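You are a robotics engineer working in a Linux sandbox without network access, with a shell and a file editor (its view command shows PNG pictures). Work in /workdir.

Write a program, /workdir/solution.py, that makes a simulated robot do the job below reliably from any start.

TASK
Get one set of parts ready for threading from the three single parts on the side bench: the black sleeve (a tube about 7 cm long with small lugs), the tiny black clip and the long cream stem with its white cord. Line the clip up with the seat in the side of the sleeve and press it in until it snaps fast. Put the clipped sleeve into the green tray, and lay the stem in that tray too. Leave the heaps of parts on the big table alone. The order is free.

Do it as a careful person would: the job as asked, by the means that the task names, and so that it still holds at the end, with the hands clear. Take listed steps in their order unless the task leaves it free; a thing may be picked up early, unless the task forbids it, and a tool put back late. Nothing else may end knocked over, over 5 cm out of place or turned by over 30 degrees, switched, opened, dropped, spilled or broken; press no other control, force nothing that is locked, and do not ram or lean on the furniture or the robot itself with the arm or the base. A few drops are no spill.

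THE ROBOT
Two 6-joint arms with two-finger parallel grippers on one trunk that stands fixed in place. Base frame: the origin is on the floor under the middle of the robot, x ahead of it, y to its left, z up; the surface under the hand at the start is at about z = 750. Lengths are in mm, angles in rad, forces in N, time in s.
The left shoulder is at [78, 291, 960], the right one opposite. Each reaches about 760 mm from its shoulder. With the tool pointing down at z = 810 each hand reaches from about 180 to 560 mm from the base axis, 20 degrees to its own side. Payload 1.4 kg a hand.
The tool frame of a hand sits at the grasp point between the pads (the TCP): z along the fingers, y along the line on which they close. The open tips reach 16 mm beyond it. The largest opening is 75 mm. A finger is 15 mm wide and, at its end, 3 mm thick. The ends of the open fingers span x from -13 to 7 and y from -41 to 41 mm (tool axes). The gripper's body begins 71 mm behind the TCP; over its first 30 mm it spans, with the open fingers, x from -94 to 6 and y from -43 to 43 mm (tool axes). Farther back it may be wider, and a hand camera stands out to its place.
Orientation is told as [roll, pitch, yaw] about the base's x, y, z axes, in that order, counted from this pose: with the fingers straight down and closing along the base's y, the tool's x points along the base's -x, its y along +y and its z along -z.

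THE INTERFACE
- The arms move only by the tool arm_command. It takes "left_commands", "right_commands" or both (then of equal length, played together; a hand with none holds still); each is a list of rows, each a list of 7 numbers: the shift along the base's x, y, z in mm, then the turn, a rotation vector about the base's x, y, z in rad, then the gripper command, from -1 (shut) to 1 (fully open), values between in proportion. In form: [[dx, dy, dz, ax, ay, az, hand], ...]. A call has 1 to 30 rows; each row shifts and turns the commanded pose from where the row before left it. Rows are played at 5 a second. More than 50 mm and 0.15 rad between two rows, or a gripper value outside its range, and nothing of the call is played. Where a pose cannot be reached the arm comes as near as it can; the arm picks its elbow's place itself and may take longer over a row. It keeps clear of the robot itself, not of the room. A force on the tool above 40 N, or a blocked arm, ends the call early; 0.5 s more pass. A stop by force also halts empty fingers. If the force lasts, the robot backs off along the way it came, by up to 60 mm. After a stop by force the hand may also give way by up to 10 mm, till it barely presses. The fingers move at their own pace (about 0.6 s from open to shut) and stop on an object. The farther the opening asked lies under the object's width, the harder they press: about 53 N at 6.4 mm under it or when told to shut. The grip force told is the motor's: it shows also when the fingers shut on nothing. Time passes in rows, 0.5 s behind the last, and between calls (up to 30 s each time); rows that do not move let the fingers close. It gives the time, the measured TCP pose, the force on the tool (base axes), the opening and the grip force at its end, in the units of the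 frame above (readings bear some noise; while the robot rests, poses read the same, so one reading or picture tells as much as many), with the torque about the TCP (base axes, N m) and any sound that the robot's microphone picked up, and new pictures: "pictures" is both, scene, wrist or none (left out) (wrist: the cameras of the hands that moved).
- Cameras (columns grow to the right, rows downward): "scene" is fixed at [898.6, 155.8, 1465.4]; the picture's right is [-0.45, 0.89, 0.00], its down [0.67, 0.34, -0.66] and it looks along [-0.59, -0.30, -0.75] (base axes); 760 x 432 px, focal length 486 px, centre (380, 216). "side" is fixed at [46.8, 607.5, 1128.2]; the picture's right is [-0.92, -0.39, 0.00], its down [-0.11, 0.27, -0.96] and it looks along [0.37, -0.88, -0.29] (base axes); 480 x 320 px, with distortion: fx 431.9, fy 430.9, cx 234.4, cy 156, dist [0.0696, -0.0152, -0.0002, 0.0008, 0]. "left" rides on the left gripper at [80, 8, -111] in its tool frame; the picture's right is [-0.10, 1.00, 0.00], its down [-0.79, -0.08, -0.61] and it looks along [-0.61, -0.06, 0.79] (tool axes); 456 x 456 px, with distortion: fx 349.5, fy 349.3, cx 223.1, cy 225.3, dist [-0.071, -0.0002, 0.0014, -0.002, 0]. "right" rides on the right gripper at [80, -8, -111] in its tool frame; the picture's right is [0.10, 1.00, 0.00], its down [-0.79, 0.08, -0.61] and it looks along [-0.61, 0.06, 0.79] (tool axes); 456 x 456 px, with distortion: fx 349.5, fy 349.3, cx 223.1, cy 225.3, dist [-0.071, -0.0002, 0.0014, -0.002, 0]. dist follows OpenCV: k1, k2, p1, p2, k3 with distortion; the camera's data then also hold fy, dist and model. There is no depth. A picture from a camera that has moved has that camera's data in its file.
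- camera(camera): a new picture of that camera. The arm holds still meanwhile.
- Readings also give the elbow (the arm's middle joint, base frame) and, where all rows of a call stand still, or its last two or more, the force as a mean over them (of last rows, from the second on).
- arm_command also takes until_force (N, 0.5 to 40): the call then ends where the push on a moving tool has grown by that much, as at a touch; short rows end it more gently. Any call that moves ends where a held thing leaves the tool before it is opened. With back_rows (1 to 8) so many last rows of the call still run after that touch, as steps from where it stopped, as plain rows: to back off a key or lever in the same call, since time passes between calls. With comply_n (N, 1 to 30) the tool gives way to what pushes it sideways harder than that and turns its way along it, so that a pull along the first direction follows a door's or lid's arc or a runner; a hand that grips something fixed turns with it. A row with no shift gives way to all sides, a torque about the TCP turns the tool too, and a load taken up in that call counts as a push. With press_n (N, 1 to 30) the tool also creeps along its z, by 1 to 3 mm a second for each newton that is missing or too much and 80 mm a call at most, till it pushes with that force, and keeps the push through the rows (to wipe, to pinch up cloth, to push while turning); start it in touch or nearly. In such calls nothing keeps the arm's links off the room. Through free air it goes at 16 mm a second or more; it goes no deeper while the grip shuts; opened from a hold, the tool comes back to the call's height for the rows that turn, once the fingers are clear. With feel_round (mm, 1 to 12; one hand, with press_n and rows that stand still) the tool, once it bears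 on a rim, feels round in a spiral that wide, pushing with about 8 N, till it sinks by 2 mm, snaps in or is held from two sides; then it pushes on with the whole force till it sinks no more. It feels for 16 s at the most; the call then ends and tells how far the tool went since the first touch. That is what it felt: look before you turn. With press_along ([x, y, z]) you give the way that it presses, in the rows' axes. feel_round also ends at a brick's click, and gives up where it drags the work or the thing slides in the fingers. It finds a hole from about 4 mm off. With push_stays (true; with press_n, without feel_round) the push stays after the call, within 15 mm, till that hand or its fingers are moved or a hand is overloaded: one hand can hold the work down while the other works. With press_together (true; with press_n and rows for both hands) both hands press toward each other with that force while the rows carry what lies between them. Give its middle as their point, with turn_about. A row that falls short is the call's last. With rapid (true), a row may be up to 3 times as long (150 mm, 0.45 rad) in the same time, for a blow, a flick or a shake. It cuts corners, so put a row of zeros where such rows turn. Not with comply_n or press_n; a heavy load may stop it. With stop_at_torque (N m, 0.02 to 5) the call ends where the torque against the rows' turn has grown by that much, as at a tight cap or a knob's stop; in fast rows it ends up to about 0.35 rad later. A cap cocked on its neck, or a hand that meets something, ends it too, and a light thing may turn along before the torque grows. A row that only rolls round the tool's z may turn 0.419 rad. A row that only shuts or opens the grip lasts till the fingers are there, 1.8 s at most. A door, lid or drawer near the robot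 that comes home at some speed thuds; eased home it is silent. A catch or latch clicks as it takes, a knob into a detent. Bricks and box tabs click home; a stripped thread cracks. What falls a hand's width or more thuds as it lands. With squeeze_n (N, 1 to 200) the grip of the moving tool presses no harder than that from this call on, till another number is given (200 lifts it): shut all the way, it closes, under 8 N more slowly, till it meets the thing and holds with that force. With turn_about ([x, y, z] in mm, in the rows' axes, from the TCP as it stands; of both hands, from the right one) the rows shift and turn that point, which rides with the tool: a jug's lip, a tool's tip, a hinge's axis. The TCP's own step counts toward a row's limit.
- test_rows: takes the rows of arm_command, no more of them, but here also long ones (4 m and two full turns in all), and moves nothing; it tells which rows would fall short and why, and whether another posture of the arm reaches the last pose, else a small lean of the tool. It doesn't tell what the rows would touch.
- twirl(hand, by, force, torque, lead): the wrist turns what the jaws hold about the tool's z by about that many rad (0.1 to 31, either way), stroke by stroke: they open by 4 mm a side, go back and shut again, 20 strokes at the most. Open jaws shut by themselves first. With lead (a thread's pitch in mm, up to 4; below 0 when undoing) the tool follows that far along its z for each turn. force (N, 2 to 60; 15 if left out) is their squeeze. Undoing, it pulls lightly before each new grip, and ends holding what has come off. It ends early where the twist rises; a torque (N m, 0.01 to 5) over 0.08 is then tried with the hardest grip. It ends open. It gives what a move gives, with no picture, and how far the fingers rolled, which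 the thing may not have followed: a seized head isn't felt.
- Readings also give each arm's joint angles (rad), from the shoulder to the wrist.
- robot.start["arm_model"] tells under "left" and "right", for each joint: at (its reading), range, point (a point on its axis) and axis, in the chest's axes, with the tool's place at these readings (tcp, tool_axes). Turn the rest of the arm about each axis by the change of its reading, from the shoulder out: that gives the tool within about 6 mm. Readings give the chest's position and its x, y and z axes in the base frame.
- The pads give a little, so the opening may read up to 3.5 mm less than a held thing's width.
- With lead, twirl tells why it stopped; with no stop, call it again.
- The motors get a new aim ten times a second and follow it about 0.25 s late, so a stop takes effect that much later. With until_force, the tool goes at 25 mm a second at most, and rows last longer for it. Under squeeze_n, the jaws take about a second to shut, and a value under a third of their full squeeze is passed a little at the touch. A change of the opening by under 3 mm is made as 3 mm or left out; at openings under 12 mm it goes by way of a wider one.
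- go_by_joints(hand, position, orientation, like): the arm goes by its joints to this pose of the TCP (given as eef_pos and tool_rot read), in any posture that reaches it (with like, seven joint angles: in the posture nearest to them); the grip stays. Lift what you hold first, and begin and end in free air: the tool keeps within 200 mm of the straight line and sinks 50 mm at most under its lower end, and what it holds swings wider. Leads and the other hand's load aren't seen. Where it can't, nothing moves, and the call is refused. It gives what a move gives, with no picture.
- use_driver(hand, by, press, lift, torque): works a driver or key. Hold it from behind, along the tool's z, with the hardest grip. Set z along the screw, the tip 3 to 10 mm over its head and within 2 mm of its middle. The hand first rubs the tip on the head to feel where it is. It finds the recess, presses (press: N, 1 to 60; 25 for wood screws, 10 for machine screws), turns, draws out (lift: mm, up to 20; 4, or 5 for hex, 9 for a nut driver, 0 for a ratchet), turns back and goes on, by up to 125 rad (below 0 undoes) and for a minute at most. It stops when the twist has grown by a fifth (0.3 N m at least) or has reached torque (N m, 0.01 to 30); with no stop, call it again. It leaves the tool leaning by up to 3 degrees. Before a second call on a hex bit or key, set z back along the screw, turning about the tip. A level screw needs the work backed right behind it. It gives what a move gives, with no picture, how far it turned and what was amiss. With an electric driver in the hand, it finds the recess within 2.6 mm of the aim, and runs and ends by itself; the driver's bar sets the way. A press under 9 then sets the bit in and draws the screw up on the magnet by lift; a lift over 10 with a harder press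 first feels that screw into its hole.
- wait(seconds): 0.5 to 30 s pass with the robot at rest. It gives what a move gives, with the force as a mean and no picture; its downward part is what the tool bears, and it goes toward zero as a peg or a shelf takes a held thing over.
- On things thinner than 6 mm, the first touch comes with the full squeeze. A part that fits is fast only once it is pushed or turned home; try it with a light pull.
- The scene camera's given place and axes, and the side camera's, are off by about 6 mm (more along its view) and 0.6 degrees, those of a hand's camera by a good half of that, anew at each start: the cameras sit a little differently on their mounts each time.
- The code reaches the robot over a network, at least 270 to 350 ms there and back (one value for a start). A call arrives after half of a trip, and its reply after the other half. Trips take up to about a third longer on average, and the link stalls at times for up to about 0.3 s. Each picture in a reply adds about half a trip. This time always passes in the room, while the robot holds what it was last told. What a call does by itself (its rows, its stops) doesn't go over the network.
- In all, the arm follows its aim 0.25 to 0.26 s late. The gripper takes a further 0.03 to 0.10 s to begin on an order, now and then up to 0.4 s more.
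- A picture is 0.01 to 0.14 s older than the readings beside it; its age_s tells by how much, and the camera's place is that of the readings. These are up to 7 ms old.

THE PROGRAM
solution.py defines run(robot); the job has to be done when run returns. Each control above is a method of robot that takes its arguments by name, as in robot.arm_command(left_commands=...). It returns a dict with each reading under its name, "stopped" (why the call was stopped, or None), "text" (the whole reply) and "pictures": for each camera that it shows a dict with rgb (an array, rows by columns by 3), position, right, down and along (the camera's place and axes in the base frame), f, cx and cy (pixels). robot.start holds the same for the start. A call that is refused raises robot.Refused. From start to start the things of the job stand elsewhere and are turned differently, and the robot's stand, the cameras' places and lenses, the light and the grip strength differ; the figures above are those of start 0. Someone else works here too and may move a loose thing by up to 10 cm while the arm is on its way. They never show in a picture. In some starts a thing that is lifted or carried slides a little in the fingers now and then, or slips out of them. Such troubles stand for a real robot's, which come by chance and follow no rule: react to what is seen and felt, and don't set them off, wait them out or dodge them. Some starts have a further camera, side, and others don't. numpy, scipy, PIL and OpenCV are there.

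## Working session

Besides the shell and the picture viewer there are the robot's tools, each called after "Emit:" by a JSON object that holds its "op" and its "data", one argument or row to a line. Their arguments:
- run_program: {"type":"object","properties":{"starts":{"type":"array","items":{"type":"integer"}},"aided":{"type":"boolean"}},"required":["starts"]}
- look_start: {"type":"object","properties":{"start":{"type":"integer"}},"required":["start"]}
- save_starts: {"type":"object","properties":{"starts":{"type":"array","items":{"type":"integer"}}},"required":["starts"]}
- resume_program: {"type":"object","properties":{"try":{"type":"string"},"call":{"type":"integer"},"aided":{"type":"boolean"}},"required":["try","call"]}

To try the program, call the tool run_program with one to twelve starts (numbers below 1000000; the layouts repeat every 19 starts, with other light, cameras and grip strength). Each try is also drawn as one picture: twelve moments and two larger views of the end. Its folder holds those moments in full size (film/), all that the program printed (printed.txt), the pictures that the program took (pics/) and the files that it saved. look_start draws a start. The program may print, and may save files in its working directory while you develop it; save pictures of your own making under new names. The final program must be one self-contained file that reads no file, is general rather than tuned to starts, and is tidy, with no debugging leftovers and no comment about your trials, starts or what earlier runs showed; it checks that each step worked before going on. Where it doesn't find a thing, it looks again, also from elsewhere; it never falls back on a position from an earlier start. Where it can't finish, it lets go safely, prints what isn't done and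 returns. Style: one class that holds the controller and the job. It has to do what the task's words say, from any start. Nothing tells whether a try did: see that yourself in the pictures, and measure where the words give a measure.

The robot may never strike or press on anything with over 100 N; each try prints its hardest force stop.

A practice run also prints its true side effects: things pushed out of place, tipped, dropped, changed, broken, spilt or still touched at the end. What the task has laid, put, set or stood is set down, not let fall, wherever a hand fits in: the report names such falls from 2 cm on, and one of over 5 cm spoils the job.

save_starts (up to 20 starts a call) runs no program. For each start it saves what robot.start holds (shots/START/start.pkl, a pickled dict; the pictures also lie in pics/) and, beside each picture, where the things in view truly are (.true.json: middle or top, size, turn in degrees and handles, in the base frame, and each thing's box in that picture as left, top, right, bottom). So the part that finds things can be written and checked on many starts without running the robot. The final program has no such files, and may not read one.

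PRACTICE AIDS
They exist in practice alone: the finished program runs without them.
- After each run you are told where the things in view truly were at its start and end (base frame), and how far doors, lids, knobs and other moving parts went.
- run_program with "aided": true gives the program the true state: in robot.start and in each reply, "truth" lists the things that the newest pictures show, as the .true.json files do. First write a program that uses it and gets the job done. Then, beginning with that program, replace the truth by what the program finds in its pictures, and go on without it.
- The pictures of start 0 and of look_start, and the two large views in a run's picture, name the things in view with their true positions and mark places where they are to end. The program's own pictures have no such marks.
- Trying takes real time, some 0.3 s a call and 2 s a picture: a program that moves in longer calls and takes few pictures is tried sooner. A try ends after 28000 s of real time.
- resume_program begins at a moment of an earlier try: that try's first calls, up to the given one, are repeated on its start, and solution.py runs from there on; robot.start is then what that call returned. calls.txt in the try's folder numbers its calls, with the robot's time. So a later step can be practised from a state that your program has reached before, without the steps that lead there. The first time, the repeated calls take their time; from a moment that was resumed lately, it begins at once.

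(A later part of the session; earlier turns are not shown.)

```bash
cd /workdir && cat src/geo.py
```

```text
"""Snap the clip into the sleeve, then lay the sleeve and the stem in the green tray.

Lengths are in mm, angles in rad. The pose of a thing is [x, y, z, roll, pitch, yaw] in the base
frame; its shape is a list of convex parts, each given by its corner points.
"""
import collections
import contextlib
import itertools
import re
from types import SimpleNamespace

import cv2
import numpy as np
from scipy.ndimage import map_coordinates
from scipy.optimize import least_squares
from scipy.spatial.transform import Rotation

TABLE = 750.0
UP = np.array([0.0, 0.0, 1.0])
FINGERS_DOWN = np.diag([-1.0, 1.0, -1.0])
HANDS = ("left", "right")
JOINTS = [0, 1, 3, 4, 5, 6]                      # the readings that belong to real joints
STIFFNESS = np.array([80e3, 80e3, 80e3, 10e3, 10e3, 10e3])    # N mm / rad
FULL_GAP = 75.0
CRUISE = 835.0                                   # fingertip height that clears the tray
PARK_HEIGHT = 940.0
TIP = np.array([1.4, 0.0, 16.0])                 # middle of the fingers' ends, tool frame
WRIST = np.array([-44.0, 0.0, -240.0])           # end of the forearm, tool frame
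MOTOR = np.array([-115.0, 0.0, -235.0])          # the wrist's motor, tool frame
BODY = np.array([-44.0, 0.0, -125.0])            # middle of the gripper's body, tool frame
CAMERA = np.array([80.0, 0.0, -111.0])
TRUNK_FRONT, TRUNK_TOP = 178.0, 870.0


# ---------------------------------------------------------------- geometry

def turn(vector):
    return Rotation.from_rotvec(vector).as_matrix()


def turn_between(start, end):
    return Rotation.from_matrix(end @ start.T).as_rotvec()


def heading(yaw):
    return np.array([np.cos(yaw), np.sin(yaw), 0.0])


def wrap(angle, period=2 * np.pi):
    return (angle + period / 2) % period - period / 2


def attitude(yaw, lean=(0, 0, 0)):
    """Tool axes: fingers down, turned by yaw, then leaned by a rotation vector."""
    return turn(lean) @ turn(yaw * UP) @ FINGERS_DOWN


def yaw_and_lean(axes):
    """The inverse of attitude."""
    axis = np.cross(UP, -axes[:, 2])
    lean = axis / np.sinc(np.arccos(np.clip(-axes[2, 2], -1, 1)) / np.pi)
    level = turn(-lean) @ axes
    return np.arctan2(-level[1, 0], -level[0, 0]), lean


def led(pose, lead):
    """A (position, axes) pair moved on by a shift and a turn."""
    return pose[0] + lead[:3], turn(lead[3:]) @ pose[1]


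def axes_of(pose):
    return Rotation.from_euler("xyz", pose[3:]).as_matrix()


def placed(parts, pose):
    axes = axes_of(pose)
    return [part @ axes.T + pose[:3] for part in parts]


def local(points, pose):
    return (points - pose[:3]) @ axes_of(pose)


def raised(pose, height):
    return pose + (0, 0, height, 0, 0, 0)


def carried(pose, old, new):
    """The pose that lies to a level thing at new as this one lies to it at old."""
    x, y, _ = new[:3] + axes_of(new) @ local(pose[:3], old)
    return np.r_[x, y, pose[2:5], pose[5] + new[5] - old[5]]


def box(xs, ys, zs):
    return np.array(list(itertools.product(xs, ys, zs)), float)


def tube(*rings):
    """A body round the x axis, from its (x, radius) rings."""
    a = np.linspace(0, 2 * np.pi, 36, endpoint=False)
    return np.vstack([np.c_[np.full(len(a), x), r * np.cos(a), r * np.sin(a)] for x, r in rings])


def rod(start, end, radius):
    directions = np.array([d / np.linalg.norm(d) for d in box(*[(-1, 0, 1)] * 3) if d.any()])
    return np.vstack([start + radius * directions, end + radius * directions])


def rounded_plate(half_x, half_y, radius, z):
    a = np.linspace(0, np.pi / 2, 5)
    corner = np.c_[half_x - radius + radius * np.cos(a), half_y - radius + radius * np.sin(a)]
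    ring = np.vstack([corner * signs for signs in itertools.product((1, -1), repeat=2)])
    return np.c_[ring, np.full(len(ring), z)]


def fingertips(gap):
    """The last 20 mm of both fingers, tool frame."""
    return [np.vstack([box((6.6, -3.85), (s * gap / 2, s * (gap / 2 + 2.8)), (16,)),
                       box((6.6, -24.9), (s * gap / 2, s * (gap / 2 + 6.3)), (-4,))]) for s in (-1, 1)]


def finger_roots(gap):
    """The rest of both fingers and the gripper's body, tool frame."""
    roots = [np.vstack([box((6.6, -25), (s * gap / 2, s * (gap / 2 + 6.3)), (-4,)),
                        box((6.6, -80), (s * gap / 2, s * (gap / 2 + 34)), (-60,))]) for s in (-1, 1)]
    return roots + [box((10, -94), (-75, 75), (-56, -75))]


def box_distance(points, pose, half):
    """How far points lie outside a level rectangle, seen from above; inside counts negative."""
    beyond = abs(local(points, pose)[..., :2]) - half
    return np.linalg.norm(np.maximum(beyond, 0), axis=-1) + np.minimum(beyond.max(-1), 0)


# ---------------------------------------------------------------- the things

SLEEVE = ([tube((-34, 8.4), (-6.65, 8.4)), tube((-6.65, 7.5), (15.2, 7.5)), tube((15.2, 7.5), (34, 7.7))]
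          + [tube((x - 0.8, 8.8), (x + 0.8, 8.8)) for x in (10.6, 15.2)]
          + [box((x - 0.8, x + 0.8), (-11.1, 11.1), (-2.2, 2.2)) for x in (-8.4, 10.6, 15.2)]
          + [box((-4, 8.1), (-4.2, 4.2), (0, 8.1))])
SLEEVE_RADIUS = 8.4
LUG_ROLL = 0.72                                  # how far a sleeve has rolled that leans on its lugs
SEAT = np.array([2.0, 0.0, 6.8])                 # where the loose clip's foot rests on the sleeve
CLIP = [box((-6, 6), (-4, 4), (-2.5, 2.5))]
CLIP_HEIGHT = 5.0
CLIP_FOOT = 2.0                                  # how far the held clip stands out of the fingers
PRESS_GAP = 3.0                                  # fingertips this far apart bear on both sides of the clip
BLUR_DEPTH = 2.0                                 # blur shrinks a dark figure, so it seems this much lower
TRAY_HALF = np.array([170.0, 100.0])
TRAY_HEIGHT = 45.0
TRAY_FLOOR = 2.5
TRAY = [np.vstack([rounded_plate(174.7, 104.7, 19, z) for z in (42, TRAY_HEIGHT)]),
        np.vstack([rounded_plate(170, 100, 16, 42), rounded_plate(166.5, 96.5, 14.5, 0)])]
STEM_RADIUS = 3.5
SHAFT_LENGTH = 202.0                             # the stem's cream part
STEM_LENGTH = 225.0                              # from the head's end to the end of the white tip
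CORD_FREE = 1045.0                               # height of the stem's head at which the cord clears the tray
EASY_REACH = 600.0                               # how far from a shoulder the tray is still easy to fill
CRAMPED = 800.0                                  # cost from which on a pose is shunned
UNSEEN = 0.1                                     # chance that ground out of the picture is taken
MOST_TRIES, MOST_ROUNDS = 8, 36                  # tries of one step, and of all steps together

# How far from a shoulder each thing is looked for.
RANGES = {"clip": 600, "sleeve": 690, "stem": 780, "tray": 780}
# The share of its outline that has to fit the picture: to know a thing, and to follow it between the fingers.
FIT_TO_KNOW = {"clip": 0.37, "sleeve": 0.48}
FIT_TO_FOLLOW = {"clip": 0.19, "sleeve": 0.41}

# A grip is [x, y, z, lean, yaw] in the axes of the thing; grips and resting places carry a cost.
LEANS = (0.0, 0.17, -0.17, 0.35, -0.35, 0.5, -0.5)
FLIPS = (0.0, np.pi)
TRAY_GRIPS = ([(1.5 * abs(x) + 400 * abs(lean), np.array([x, side * 98.5, 24, lean, flip]))
               for x in range(-140, 141, 20) for side in (-1, 1) for lean in LEANS for flip in FLIPS]
              + [(150 + 1.5 * abs(y), np.array([side * 168.5, y, 24, 0, np.pi / 2 + flip]))
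                 for y in (-30, 0, 30) for side in (-1, 1) for flip in FLIPS])
STEM_GRIPS = [(0.2 * abs(x - 80) + 300 * abs(lean), np.array([x, 0, -3, lean, flip]))
              for x in range(50, 171, 15) for lean in LEANS for flip in FLIPS]
SLEEVE_GRIPS = [(500 * abs(lean), np.array([-23 - 3.4 * np.cos(flip), 0, -6, lean, flip]))
                for lean in LEANS for flip in FLIPS]


def in_hand(pose, grip):
    """The hand's pose for a grip on a thing."""
    axes = axes_of(pose)
    return pose[:3] + axes @ grip[:3], axes @ turn(grip[4] * UP) @ attitude(0, (0, -grip[3], 0))


def clears_trunk(tip, axes, spare):
    """Whether the hand in this pose keeps so far off the trunk, also while it feels for a floor below."""
    x, _, z = ((np.vstack([CAMERA, box((6, -94), (-50, 50), (-71,))]) - TIP) @ axes.T + tip).T
    return ((x > TRUNK_FRONT + spare) | (z > TRUNK_TOP + 40)).all()


def clears_tray(tip, axes, tray):
    """Whether the hand in this pose stays off the tray's walls, with its fingers a little open."""
    for part in fingertips(30) + finger_roots(30):
        corners = (part - TIP) @ axes.T + tip
        points = np.linspace(corners[:, None], corners[None], 9).reshape(-1, 3)
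        distance = box_distance(points[points[:, 2] < TABLE + TRAY_HEIGHT + 8], tray, TRAY_HALF)
        if not ((distance > 10).all() or (distance < -18).all()):
            return False
    return True


def in_tray(tray, x, y, z, roll, yaw):
    return np.r_[tray[:3] + axes_of(tray) @ (x, y, z + TRAY_FLOOR), roll, 0, tray[5] + yaw]


def stem_rests(tray):
    """Poses for the stem along the tray, with room for the cord in front of its head."""
    return [(0.3 * abs(y) + 300 * abs(roll), in_tray(tray, -92 * np.cos(flip), y, STEM_RADIUS, roll, flip))
            for y in (-55, -30, 30, 55) for flip in FLIPS for roll in LEANS]


def sleeve_rests(tray):
    """Poses for the sleeve on the tray's floor."""
    rests = [(300 * abs(roll), in_tray(tray, x, y, SLEEVE_RADIUS, roll, yaw))
             for x in range(-130, 131, 26) for y in range(-60, 61, 20)
             for yaw in np.arange(8) * np.pi / 4 for roll in LEANS]
    return [(cost, rest) for cost, rest in rests
            if box_distance(stretch(rest, -36, 36), tray, TRAY_HALF).max() < -35]


def stretch(pose, start, end):
    """Points along the x axis of a thing."""
    return pose[:3] + np.outer(np.linspace(start, end, 15), heading(pose[5]))


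def stem_pose(ends):
    """The stem's pose: at the end of its head, with x along the shaft."""
    dx, dy, _ = ends[1] - ends[0]
    return np.r_[ends[0, :2], TABLE + STEM_RADIUS, 0, 0, np.arctan2(dy, dx)]


def end_for_end(stem):
    return stem + np.r_[SHAFT_LENGTH * heading(stem[5]), 0, 0, np.pi]
```

```bash
cd /workdir && cat src/see.py; cat t50.py; cat src/dev.py src/x6.py
```

```text
# ---------------------------------------------------------------- pictures

def make_view(picture):
    """A picture with its camera model and the colour measures that tell the things apart."""
    u, _, vt = np.linalg.svd(np.array([picture["right"], picture["down"], picture["along"]], float).T)
    matrix = np.array([[picture["f"], 0, picture["cx"]],
                       [0, picture.get("fy", picture["f"]), picture["cy"]], [0, 0, 1]], float)
    rgb = cv2.GaussianBlur(np.asarray(picture["rgb"], np.float32), (0, 0), 0.6)
    r, g, b = np.log(cv2.GaussianBlur(rgb, (0, 0), 0.8) + 8).transpose(2, 0, 1)
    ridge = cv2.morphologyEx(r, cv2.MORPH_TOPHAT, disc(21)) > 0.3
    return SimpleNamespace(
        eye=np.array(picture["position"], float), axes=u @ vt, matrix=matrix,
        lens=np.array(picture.get("dist", [0] * 5), float), size=np.array(rgb.shape[1::-1]), hidden=[],
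        rgb=rgb, warm=rgb @ np.float32([1, 0.2, -0.35]), orange=rgb @ np.float32([1, 0, -0.8]),
        bright=g, yellow=2 * g - r - b, green=(g - r > 0.12 + 0.1 * ridge) & (g - b > 0.05),
        wood=(r - g > np.clip(0.4 * np.percentile(r - g, 85), 0.04, 0.12)) & (g - b > 0.08))


def project(view, points):
    q = (np.atleast_2d(points) - view.eye) @ view.axes
    x, y = (q[:, :2] / np.maximum(q[:, 2:], 5)).T.clip(-1.5, 1.5)
    k1, k2, p1, p2, k3 = view.lens
    r = x * x + y * y
    bent = np.c_[x * k + 2 * p1 * x * y + p2 * (r + 2 * x * x), y * k + p1 * (r + 2 * y * y) + 2 * p2 * x * y]
    return bent * np.diag(view.matrix)[:2] + view.matrix[:2, 2]


def on_plane(view, pixels, z):
    flat = cv2.undistortPoints(np.array(pixels, float).reshape(-1, 1, 2), view.matrix, view.lens)[:, 0]
    rays = np.c_[flat, np.ones(len(flat))] @ view.axes.T
    return view.eye + rays * ((z - view.eye[2]) / np.minimum(rays[:, 2:], -1e-3))


def silhouette(view, parts):
    mask = np.zeros(view.size[::-1], np.uint8)
    for part in parts:
        cv2.fillConvexPoly(mask, cv2.convexHull(project(view, part).round().astype(np.int32)), 1)
    return mask


def disc(diameter):
    return cv2.getStructuringElement(cv2.MORPH_ELLIPSE, (int(diameter) | 1,) * 2)


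def grown(mask, pixels):
    return cv2.dilate(mask.astype(np.uint8), disc(2 * pixels + 1)) > 0


def pixels_per_mm(view):
    return view.matrix[0, 0] / max(view.eye[2] - TABLE, 100)


def patches(view, mask, z, ground, whole=False):
    """The mask's connected patches that have the ground round them, measured on a level plane."""
    count, labels, stats, _ = cv2.connectedComponentsWithStats(mask.astype(np.uint8))
    for k in range(1, count):
        left, top, width, height, area = stats[k]
        if area < 5 or (whole and min(left, top, *(view.size - (left + width, top + height))) < 2):
            continue
        window = np.s_[max(top - 8, 0):top + height + 8, max(left - 8, 0):left + width + 8]
        own = labels[window] == k
        ring = grown(own, 6) & ~grown(own, 3)
        if ground[window][ring].mean() < 0.55:
            continue
        rows, columns = np.nonzero(labels == k)
        points = on_plane(view, np.c_[columns, rows], z)
        spread, directions = np.linalg.eigh(np.cov(points[:, :2].T))
        yield SimpleNamespace(
            points=points, middle=points.mean(0), yaw=np.arctan2(directions[1, 1], directions[0, 1]),
            length=np.sqrt(12 * spread[1]), width=np.sqrt(12 * max(spread[0], 0)), pixels=(rows, columns))


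def find_black_parts(view):
    """Poses at which the picture may show the sleeve and the clip, the likeliest first."""
    shade = view.orange / np.maximum(
        cv2.morphologyEx(view.orange, cv2.MORPH_CLOSE, disc(34 * pixels_per_mm(view))), 10)
    mask = (shade < 0.58) & ~grown(silhouette(view, view.hidden) | view.green, 2)
    found = {"sleeve": [], "clip": []}
    for patch in patches(view, mask, TABLE + 5, view.wood, whole=True):
        for name, length, width, z in (("sleeve", 72, 20, SLEEVE_RADIUS), ("clip", 12, 8.5, CLIP_HEIGHT / 2)):
            misfit = (np.hypot(np.log(patch.length / length), 0.7 * np.log((patch.width + 1) / (width + 1)))
                      + 0.5 * shade[patch.pixels].min())
            if misfit < (0.45 if name == "sleeve" else 0.8):
                middle = on_plane(view, project(view, patch.middle), TABLE + z)[0]
                found[name].append((misfit, np.r_[middle, 0, 0, patch.yaw]))
    return {name: [pose for _, pose in sorted(hits, key=lambda hit: hit[0])] for name, hits in found.items()}


def sample(view, image, points):
    """The image's values where the picture shows these points; zero beyond its edges."""
    pixels = project(view, points.reshape(-1, 3))
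    return map_coordinates(image, pixels.T[::-1], float, order=1).reshape(points.shape[:-1])


def cream_stretches(view):
    """The two ends of each straight cream-coloured stretch on the wood, the longest first."""
    scale = pixels_per_mm(view)
    yellow = np.where(grown(view.green, 2), np.percentile(view.yellow, 25), view.yellow)
    bright, yellow, blue = (
        cv2.morphologyEx(cv2.GaussianBlur(image, (0, 0), max(0.5, scale)), cv2.MORPH_TOPHAT, disc(22 * scale))
        for image in (view.bright, yellow, np.log(view.rgb[..., 2] + 8)))
    glare = cv2.morphologyEx(np.uint8((view.rgb[..., 1] > 238) & (blue > 0.1)), cv2.MORPH_OPEN, disc(4 * scale + 1))
    mask = ((bright > 0.17) & (yellow > 0.045) | (glare > 0)) & ~grown(silhouette(view, view.hidden) | view.green, 2)
    stretches = []
    for patch in sorted(patches(view, mask, TABLE + STEM_RADIUS, view.wood), key=lambda patch: -patch.length):
        if 35 < patch.length < 260 and patch.width < min(18, patch.length / 3):
            along = (patch.points - patch.middle) @ heading(patch.yaw)
            stretches.append(patch.middle + np.outer([along.min(), along.max()], heading(patch.yaw)))
    return stretches


def breadth(view, pose, start, end):
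    """A measure of how broad the bright thing is that lies along this part of the pose's x axis."""
    across = np.outer(np.linspace(-12, 12, 49), heading(pose[5] + np.pi / 2))
    profile = sample(view, view.rgb[..., 1], stretch(pose, start, end)[:, None] + across).mean(0)
    return np.maximum(profile / max(profile[:3].mean(), profile[-3:].mean(), 1) - 1, 0).sum() + 1e-6


def find_stems(view):
    """Poses at which the picture may show the stem; one of its ends has to lie in the open.

    The head is broader than the shaft and ends in the thin cord; the other end goes on in the white tip.
    """
    lit = cv2.morphologyEx(view.bright, cv2.MORPH_CLOSE, disc(22 * pixels_per_mm(view)))
    open_ground = (lit > np.percentile(view.bright, 75) - 0.9) & ~grown(silhouette(view, view.hidden) | view.green, 2)
    stems = []
    for ends in cream_stretches(view):
        shaft, verdicts = min(np.linalg.norm(ends[1] - ends[0]) - 25, 35), []
        for pose in (stem_pose(ends), stem_pose(ends[::-1])):
            if sample(view, open_ground, stretch(pose, -13, 0)).min() > 0.5:
                step = breadth(view, pose, 3, 22) - breadth(view, pose, -18, -5)
                headness = np.clip(step / breadth(view, pose, shaft, shaft + 20) - 0.62, -0.4, 0.5)
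                verdicts.append((abs(headness), pose if headness > 0 else end_for_end(pose)))
        if verdicts:
            stems.append(max(verdicts, key=lambda verdict: verdict[0])[1])
    return stems


def fit_tray(view, patch, guesses):
    """Fit the tray to a green patch, from the first of the guesses that cover it best; gives its pose or None."""
    shown = silhouette(view, view.hidden) == 0

    def overlap(pose):
        covered = silhouette(view, placed(TRAY, pose)) > 0
        return np.count_nonzero(covered & patch & shown) / max(np.count_nonzero((covered | patch) & shown), 1)

    image = 200 - 160 * cv2.GaussianBlur(view.green.astype(np.float32), (0, 0), 1.0)
    overlaps = np.array([overlap(guess) for guess in guesses])
    guess = guesses[np.argmax(overlaps > overlaps.max() - 0.012)]
    pose, share = fit_outline(view, image, lambda pose: placed(TRAY, pose), guess, (8, 8, 3, 0, 0, 0.1), 25, step=4)
    return pose if share > 0.3 and overlap(pose) > 0.65 else None


def find_trays(view):
    """The pose of the tray in a list, if the picture shows at least one end of it."""
    mask = cv2.morphologyEx(view.green.astype(np.uint8), cv2.MORPH_OPEN, disc(5))
    _, labels, stats, _ = cv2.connectedComponentsWithStats(mask)
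    for k in 1 + np.argsort(-stats[1:, cv2.CC_STAT_AREA])[:2]:
        points, guesses = on_plane(view, np.argwhere(labels == k)[::7, ::-1], TABLE + TRAY_HEIGHT)[:, :2], []
        for yaw in np.arange(0, np.pi, np.pi / 24):
            axes = turn(yaw * UP)[:2, :2]
            low, high = (points @ axes).min(0) + TRAY_HALF + 5, (points @ axes).max(0) - TRAY_HALF - 5
            guesses += [np.r_[axes @ middle, TABLE + 2, 0, 0, yaw] for middle in itertools.product(*zip(low, high))]
        if (pose := fit_tray(view, labels == k, guesses)) is not None:
            return [pose]
    return []


def refit_tray(view, tray):
    """The tray's pose as a hand's picture of its nearest walls shows it, or None."""
    shifts = sorted(box(*[range(-36, 37, 9)] * 2, (0,)) @ axes_of(tray).T, key=np.linalg.norm)
    return fit_tray(view, view.green, [tray + np.r_[shift, 0, 0, 0] for shift in shifts])


def tray_is_at(view, pose):
    """Whether the picture shows next to no green outside this pose of the tray, and no wood inside it."""
    figure, margin = silhouette(view, placed(TRAY, pose)) > 0, 14 * pixels_per_mm(view)
    brown = view.wood & (view.orange > 0.5 * view.rgb[..., 0])
    wrong = (view.green & ~grown(figure, margin)) | (brown & ~grown(~figure, margin))
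    wrong = cv2.morphologyEx(wrong.astype(np.uint8), cv2.MORPH_OPEN, disc(5))
    return wrong.sum() <= 0.03 * figure.sum()


def thin_and_white(view):
    blue = view.rgb[..., 2]
    return cv2.morphologyEx(blue, cv2.MORPH_TOPHAT, disc(7)) > 0.17 * blue


def clutter(view):
    """Where the picture shows something other than wood or the tray, the thin white cord included."""
    return grown((thin_and_white(view) | ~view.wood) & ~grown(view.green, 3), 4)


def cord_hangs_out(view, tray):
    """Whether the picture shows a thin white line that runs from the tray out over the wood."""
    dark = view.bright < np.percentile(view.bright, 75) - 0.9
    bulky = cv2.morphologyEx(np.uint8(~view.wood), cv2.MORPH_OPEN, disc(9))
    mask = thin_and_white(view) & ~grown(silhouette(view, view.hidden + placed(TRAY, tray)) | dark | bulky, 3)
    return any(patch.length > 35 and box_distance(patch.points, tray, TRAY_HALF).max() < 220
               and box_distance(patch.points, tray, TRAY_HALF).min() < 70
               for patch in patches(view, grown(mask, 1), TABLE, view.wood))


def tray_contents(view):
    """The names of the things that the picture shows with the tray's green round them."""
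    green = cv2.morphologyEx(view.green.astype(np.uint8), cv2.MORPH_OPEN, disc(5))
    if not green.any():
        return set()
    red, shade, _ = (view.rgb / np.median(view.rgb[view.green], 0)).transpose(2, 0, 1)
    inside = cv2.morphologyEx(green, cv2.MORPH_CLOSE, disc(30 * pixels_per_mm(view)), borderValue=0) > 0
    inside &= ~view.green & ~grown(silhouette(view, view.hidden), 3)
    names = set()
    for name, mask, length, width in (("sleeve", shade < 0.6, 40, 10), ("stem", red > 1.35, 60, 4)):
        for patch in patches(view, grown(mask & inside, 1), TABLE + 6, view.green):
            if patch.length > length and patch.width > width:
                names.add(name)
    return names


def grain(view):
    """The fine pattern of the wood, and where the picture shows it well."""
    level = np.log(view.rgb.sum(2) + 20)
    pattern = level - cv2.GaussianBlur(level, (0, 0), 5)
    usable = ~grown(~view.wood | (silhouette(view, view.hidden) > 0), 12)
    return (128 + 1200 * pattern).clip(0, 255).astype(np.uint8), usable


def fit_tilt(first, second):
    """The turn that sets two views right, from how the table's grain moves between them, or None."""
    (pattern, usable), (other, other_usable) = grain(first), grain(second)
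    rows, columns = np.indices(pattern.shape)
    ground = on_plane(first, np.c_[columns.ravel(), rows.ravel()], TABLE)
    lookup = project(second, ground).astype(np.float32).reshape(*pattern.shape, 2)
    usable &= cv2.remap(other_usable.astype(np.uint8), lookup, None, cv2.INTER_NEAREST) > 0
    usable &= np.linalg.norm(ground - first.eye, axis=1).reshape(pattern.shape) < 2 * (first.eye[2] - TABLE)
    other = cv2.remap(other, lookup, None, cv2.INTER_LINEAR)
    marks = cv2.goodFeaturesToTrack(pattern, 400, 0.002, 9, blockSize=9,
                                    mask=cv2.erode(usable.astype(np.uint8), disc(21), borderValue=0))
    if marks is None:
        return None
    there = cv2.calcOpticalFlowPyrLK(pattern, other, marks, None, winSize=(25, 25), maxLevel=2)[0]
    back = cv2.calcOpticalFlowPyrLK(other, pattern, there, None, winSize=(25, 25), maxLevel=2)[0]
    sure = np.linalg.norm(back - marks, axis=2)[:, 0] < 0.5
    if sure.sum() < 25:
        return None
    rays = on_plane(first, marks[sure], TABLE) - first.eye
    pixels = project(second, on_plane(first, there[sure], TABLE))
    spread = np.array([0.08, 0.08, 8, 0.01, 0.01, 0.01, 0.07, 0.07, 0.07])

    def misfit(values):
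        x = values * spread
        normal = turn((x[0], x[1], 0)) @ UP
        points = rays * ((TABLE + x[2] - first.eye[2]) / (rays @ normal))[:, None]
        moved = (points - turn(x[6:]) @ (second.eye - first.eye)) @ turn(x[3:6]) + second.eye
        return np.r_[(project(second, moved) - pixels).ravel(), 0.3 * values]

    fit = least_squares(misfit, np.zeros(9), loss="soft_l1", f_scale=1)
    fit = least_squares(misfit, fit.x, loss="cauchy", f_scale=0.3)
    if (np.hypot(*fit.fun[:-9].reshape(-1, 2).T) < 0.7).sum() < 25:
        return None
    return -(fit.x * spread)[[0, 1, 8]]


def outside(polygon, pixels):
    """How far each pixel lies outside a convex polygon."""
    edges = np.roll(polygon, -1, 0) - polygon
    normals = np.c_[edges[:, 1], -edges[:, 0]] / np.maximum(np.hypot(*edges.T), 1e-9)[:, None]
    return (pixels @ normals.T - (normals * polygon).sum(1)).max(1)


def outline(view, parts, step):
    """Visible samples of the parts' common outline: two corner numbers, a blend and the normal."""
    pixels = [project(view, part) for part in parts]
    hulls = [cv2.convexHull(p.astype(np.float32), returnPoints=False)[:, 0] for p in pixels]
    polygons = [p[hull] for p, hull in zip(pixels, hulls)]
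    covers = [cv2.convexHull(project(view, part).astype(np.float32))[:, 0] for part in view.hidden]
    samples, first = [], 0
    for polygon, hull, part in zip(polygons, hulls, parts):
        edges = np.roll(polygon, -1, 0) - polygon
        lengths = np.hypot(*edges.T)
        marks = np.r_[0, np.cumsum(lengths)]
        arc = np.arange(step / 2, marks[-1], step)
        i = np.searchsorted(marks, arc) - 1
        blend = (arc - marks[i]) / lengths[i]
        at = polygon[i] + edges[i] * blend[:, None]
        normals = np.c_[edges[i, 1], -edges[i, 0]] / lengths[i, None]
        seen = ((at > 4) & (at < view.size - 5)).all(1)
        for other in polygons:
            if other is not polygon:
                seen &= (outside(other, at) > 0) & (outside(other, at + 2 * normals) > 0.5)
        for cover in covers:
            seen &= (outside(cover, at) > 2.5) & (outside(cover, at + 3 * normals) > 2.5)
        samples.append(np.c_[first + hull[i], first + np.roll(hull, -1)[i], blend, normals][seen])
        first += len(part)
    samples = np.vstack(samples)
    return samples[:, 0].astype(int), samples[:, 1].astype(int), samples[:, 2:3], samples[:, 3:]


def nearest_edges(image, at, normals, reach):
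    """Distance along each normal to the best dark-to-bright edge, and that edge's strength."""
    steps = np.arange(-reach - 1, reach + 1.01, 0.5)
    profile = 0
    for side in (-0.7, 0, 0.7):
        p = (at + side * normals[:, ::-1] * (-1, 1))[:, None] + steps[:, None] * normals[:, None]
        profile = profile + map_coordinates(image, [p[..., 1], p[..., 0]], order=1, mode="nearest") / 3
    slope, steps = profile[:, 2:] - profile[:, :-2], steps[1:-1]
    merit = slope / np.sqrt(np.maximum(profile[:, 1:-1], 0) + 40) * np.exp(-0.3 * (steps / reach) ** 2)
    i = np.argmax(merit[:, 1:-1], 1) + 1
    before, peak, after = (slope[np.arange(len(at)), i + k] for k in (-1, 0, 1))
    between = 0.5 * (before - after) / np.minimum(before - 2 * peak + after, -1e-6)
    return steps[i] + 0.5 * between.clip(-1, 1), peak


def fit_outline(view, image, shape, guess, spread, reach, step=1.5, keep=None):
    """Fit the parameters of shape to a dark figure's edges; gives them and the share that fits.

    spread is how far each parameter may be off the guess, reach how many pixels the outline may be.
    """
    guess, spread = np.array(guess, float), np.array(spread, float)
    free, x = np.nonzero(spread)[0], guess.copy()
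    for radius in [r for r in (40, 25, 16, 12, 8, 5, 3, 2, 2) if r <= reach]:
        a, b, blend, normals = outline(view, shape(x), step)

        def pixels(values):
            corners = np.vstack(shape(values))
            return project(view, corners[a] * (1 - blend) + corners[b] * blend)

        if len(a) and keep:
            kept = keep(pixels(x))
            a, b, blend, normals = a[kept], b[kept], blend[kept], normals[kept]
        if len(a) < 8:
            return guess, 0.0
        at = pixels(x)
        gaps, strength = nearest_edges(image, at, normals, radius)
        trust = ((strength - 2) / 8).clip(0, 1)
        slopes = np.array([((pixels(x + 1e-3 * np.diag(spread)[j]) - at) * normals).sum(1) * 1e3 for j in free]).T
        move = np.zeros(len(free))
        for softness in (radius, radius / 2, radius / 3, max(radius / 5, 0.5), max(radius / 5, 0.5)):
            weight = 1.5 * trust / (1 + ((gaps - slopes @ move) / softness) ** 2) ** 2
            move = np.linalg.solve(slopes.T @ (slopes * weight[:, None]) + np.eye(len(free)),
                                   slopes.T @ (weight * gaps) - (x - guess)[free] / spread[free])
        x[free] += move * spread[free]
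    return x, float(np.mean((abs(gaps - slopes @ move) < 1) * trust))


def fit_part(view, name, guess, reach):
    """Fit the sleeve or the clip as it lies; gives its pose and the share of its outline that fits.

    White highlights on the sleeve are dimmed first. The clip is too small to tell its own height.
    """
    if name == "clip":
        return fit_outline(view, view.warm, lambda pose: placed(CLIP, pose), guess, (10, 10, 0, 0, 0, 0.2), reach)
    tint = view.warm[view.wood].sum() / max(view.orange[view.wood].sum(), 1)
    dimmed = np.minimum(view.warm, 1.3 * tint * view.orange)
    guess = np.r_[guess[:3], LUG_ROLL * round(guess[3] / LUG_ROLL), 0, guess[5]]
    pose, share = fit_outline(view, dimmed, lambda pose: placed(SLEEVE, pose), guess, (10, 10, 3, 0.05, 0, 0.2), reach)
    pose[:3] += (view.eye - pose[:3]) * BLUR_DEPTH / (view.eye[2] - pose[2])
    return pose, share


def fit_any_way(view, name, guess):
    """Fits of the sleeve or the clip that begin from a rough guess, turned and shifted in several ways."""
    if name == "clip":
        return [fit_part(view, name, guess + (0, 0, 0, 0, 0, yaw), 5) for yaw in np.arange(4) * np.pi / 4]
    across = heading(guess[5] + np.pi / 2)
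    return [fit_part(view, name, np.r_[guess[:3] + aside * across, roll, 0, guess[5] + flip], 16)
            for aside, roll in ((0, 0), (-3, 0), (3, 0), (0, -LUG_ROLL), (0, LUG_ROLL)) for flip in FLIPS]


def dark_stretch(view, origin, direction, reach):
    """Where along a line the wood is hidden by something: from and to, counted from origin."""
    steps = np.arange(-reach, reach, 0.1)
    profile = sample(view, view.orange, origin + np.outer(steps, direction))
    slope = profile[8:] - profile[:-8]
    return steps[4 + slope.argmin()], steps[4 + slope.argmax()]


def near_tips(pixels):
    """Which of the fingers' pixels lie near their ends; these point up in a hand's picture."""
    return pixels[:, 1] < pixels[:, 1].min() + 38
"""re-finding a shifted tray with the loaded arm over it"""
from lg import *
import re,os
from multiprocessing import Pool
def refit(view, tray, reach):
    shifts = sorted(box(*[np.linspace(-reach, reach, 9)] * 2, (0,)) @ axes_of(tray).T, key=np.linalg.norm)
    return fit_tray(view, view.green, [tray + np.r_[shift, 0, 0, 0] for shift in shifts])
def one(run):
    rng=np.random.default_rng(int(run.split('start')[1]))
    log=pickle.load(open(f'runs/{run}/log.pkl','rb')); L=open(f'runs/{run}/more.txt').read(); fits=[]
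    trays=[(int(m[1]),np.array(m[2].split(),float)) for m in re.finditer(r'\[(\d+)\] \w search tray 0 \[([^\]]*)\]',L)]
    for n,(k,kw,o) in enumerate(log,1):
        if k=='camera' and kw['camera']=='scene':
            prev=next((c for c in log[:n][::-1] if c[0]=='arm_command'),None)
            rows=prev and next(v for kk,v in prev[1].items() if kk.endswith('commands'))
            if rows and rows[-1][6]==-1:
                j,v=jobat(run,n); m,t=[(m,t) for m,t in trays if m<n][-1]
                t=find_trays(jobat(run,m)[1])[0]; v.eye=v.eye-(t[2]-TABLE)*UP; t[2]=TABLE
                a=rng.uniform(0,7); d=np.r_[rng.uniform(50,100)*heading(a),0,0,rng.uniform(-.15,.15)]
                f=refit(v,t+d,108); ok=None
                if f is not None:
                    f[2]=TABLE; ok=tray_is_at(v,f)
                z=min(prev[2]['left_eef_pos'][2] if 'left_commands' in prev[1] else 9999,prev[2]['right_eef_pos'][2] if 'right_commands' in prev[1] else 9999)
                fits.append((run,n,round(z),None if f is None else (f-t)[[0,1,5]].round(2),ok,tray_is_at(v,t+d)))
    return fits
if __name__=='__main__':
    runs=[r[5:] for r in sorted(glob.glob('runs/06[589]_*')+glob.glob('runs/070_*'))]
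    fits=sum(Pool(2).map(one,runs),[])
    print(len(fits),'unnoticed',sum(f[5] for f in fits))
    for f in fits:
        if f[3] is None or np.linalg.norm(f[3])>10 or not f[4] or f[5]: print(f)
import pickle, traceback
np.set_printoptions(linewidth=200, suppress=True, precision=1)
def say(*a):
    print(*a); open('more.txt','a').write(' '.join(map(str,a))+'\n')
class Spy:
    def __init__(s, robot):
        s.r=robot; s.start=robot.start; s.Refused=robot.Refused; s.log=[]; s.n=0; s.truth={}; s.job=None; s.note(robot.start)
    def note(s,o):
        for t in o.get('truth',[]):
            n=t['name'].split()[-1]; old=s.truth.get(n); s.truth[n]=t
            if old and n in('tray','sleeve','clip','stem') and s.job and s.job.arm.grip>-1 and np.linalg.norm(np.subtract(t['centre'],old['centre']))>12: say(f'  [{s.n}] MOVED',n,old['centre'],t['centre'])
    def __getattr__(s,k):
        f=getattr(s.r,k)
        def g(**kw):
            o=f(**kw); s.n+=1; s.note(o)
            s.log.append((k,kw,{a:b for a,b in o.items() if a not in('arm_model','pictures')}))
            for l in o['text'].split('\n'):
                if k!='camera' and l and not l.startswith(('left_','right_','chest','clock','left joints','right joints')): say(f'  [{s.n}]',l[:200])
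            return o
        return g
def tr(spy,*names):
    return ' '.join(f"{n}:{np.array(t['centre']).astype(int)} y{t.get('yaw',0):.0f} t{t.get('tilt',0)}" for n in names for t in [spy.truth.get(n)] if t)
def drawfit(view,parts,s=3):
    a,b,bl,n=outline(view,parts,2.5); C=np.vstack(parts); P=project(view,C[a]*(1-bl)+C[b]*bl)
    c=project(view,C).mean(0); w=int(max(45,abs(project(view,C)-c).max()+15)); x0,y0=int(max(c[0]-w,0)),int(max(c[1]-w,0))
    im=(255*(view.rgb/255)**0.6).astype(np.uint8)[y0:y0+2*w,x0:x0+2*w,::-1]
    if not im.size: return np.zeros((10,10,3),np.uint8)
    s=400/(2*w); im=cv2.resize(im,None,fx=s,fy=s,interpolation=cv2.INTER_CUBIC)
    for p in P: cv2.circle(im,tuple(((p-(x0,y0)+0.5)*s-0.5).round().astype(int).tolist()),1,(0,255,0),-1)
    return im
class Dev(Job):
    def let_go(s):
        import sys; open('more.txt','a').write(f'[{s.robot.n}] SETBACK {sys.exc_info()[1]}\n'); print(f'   at [{s.robot.n}]'); super().let_go()
    def __init__(s,spy):
        super().__init__(spy); spy.job=s
    def log(s,tag,*a,pose=None,score=None,view=None):
        spy=s.robot; out=[f'[{spy.n}]',s.arm.name[0],tag]+[np.array2string(np.array(x),precision=2 if tag in('hand',) else 1).replace('\n','') if isinstance(x,(np.ndarray,list)) else (f'{x:.2f}' if isinstance(x,float) else str(x)) for x in a]
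        if pose is not None:
            out+=[str(pose[:3]),str(np.degrees(pose[3:])),f'{score:.2f}']
            if view is not None: cv2.imwrite(f'fit_{spy.n:03d}_{tag}.jpg',drawfit(view,placed(SLEEVE if a[0]=='sleeve' else CLIP,pose)))
        if tag in('seat','shut','in hand','press','after'): out.append(rel(spy))
        open('more.txt','a').write(' '.join(out)+'\n')
        if tag in s.shown: print(*out)
    shown=()
def dump(spy): pickle.dump(spy.log,open('log.pkl','wb'))
def rel(spy):
    c,s=spy.truth.get('clip'),spy.truth.get('sleeve')
    if not c or not s: return ''
    d=(np.array(c['centre'])-s['centre'])@turn(np.radians(s['yaw'])*UP)
    return f"| true {d} dy{(c['yaw']-s['yaw']+90)%360-90:.0f} t{c['tilt']},{s['tilt']} S{s['centre'][0]:.0f},{s['centre'][1]:.0f}"
def run(robot):
    spy=Spy(robot); j=Dev(spy)
    try: j.work()
    except Exception: traceback.print_exc()
    dump(spy)
```

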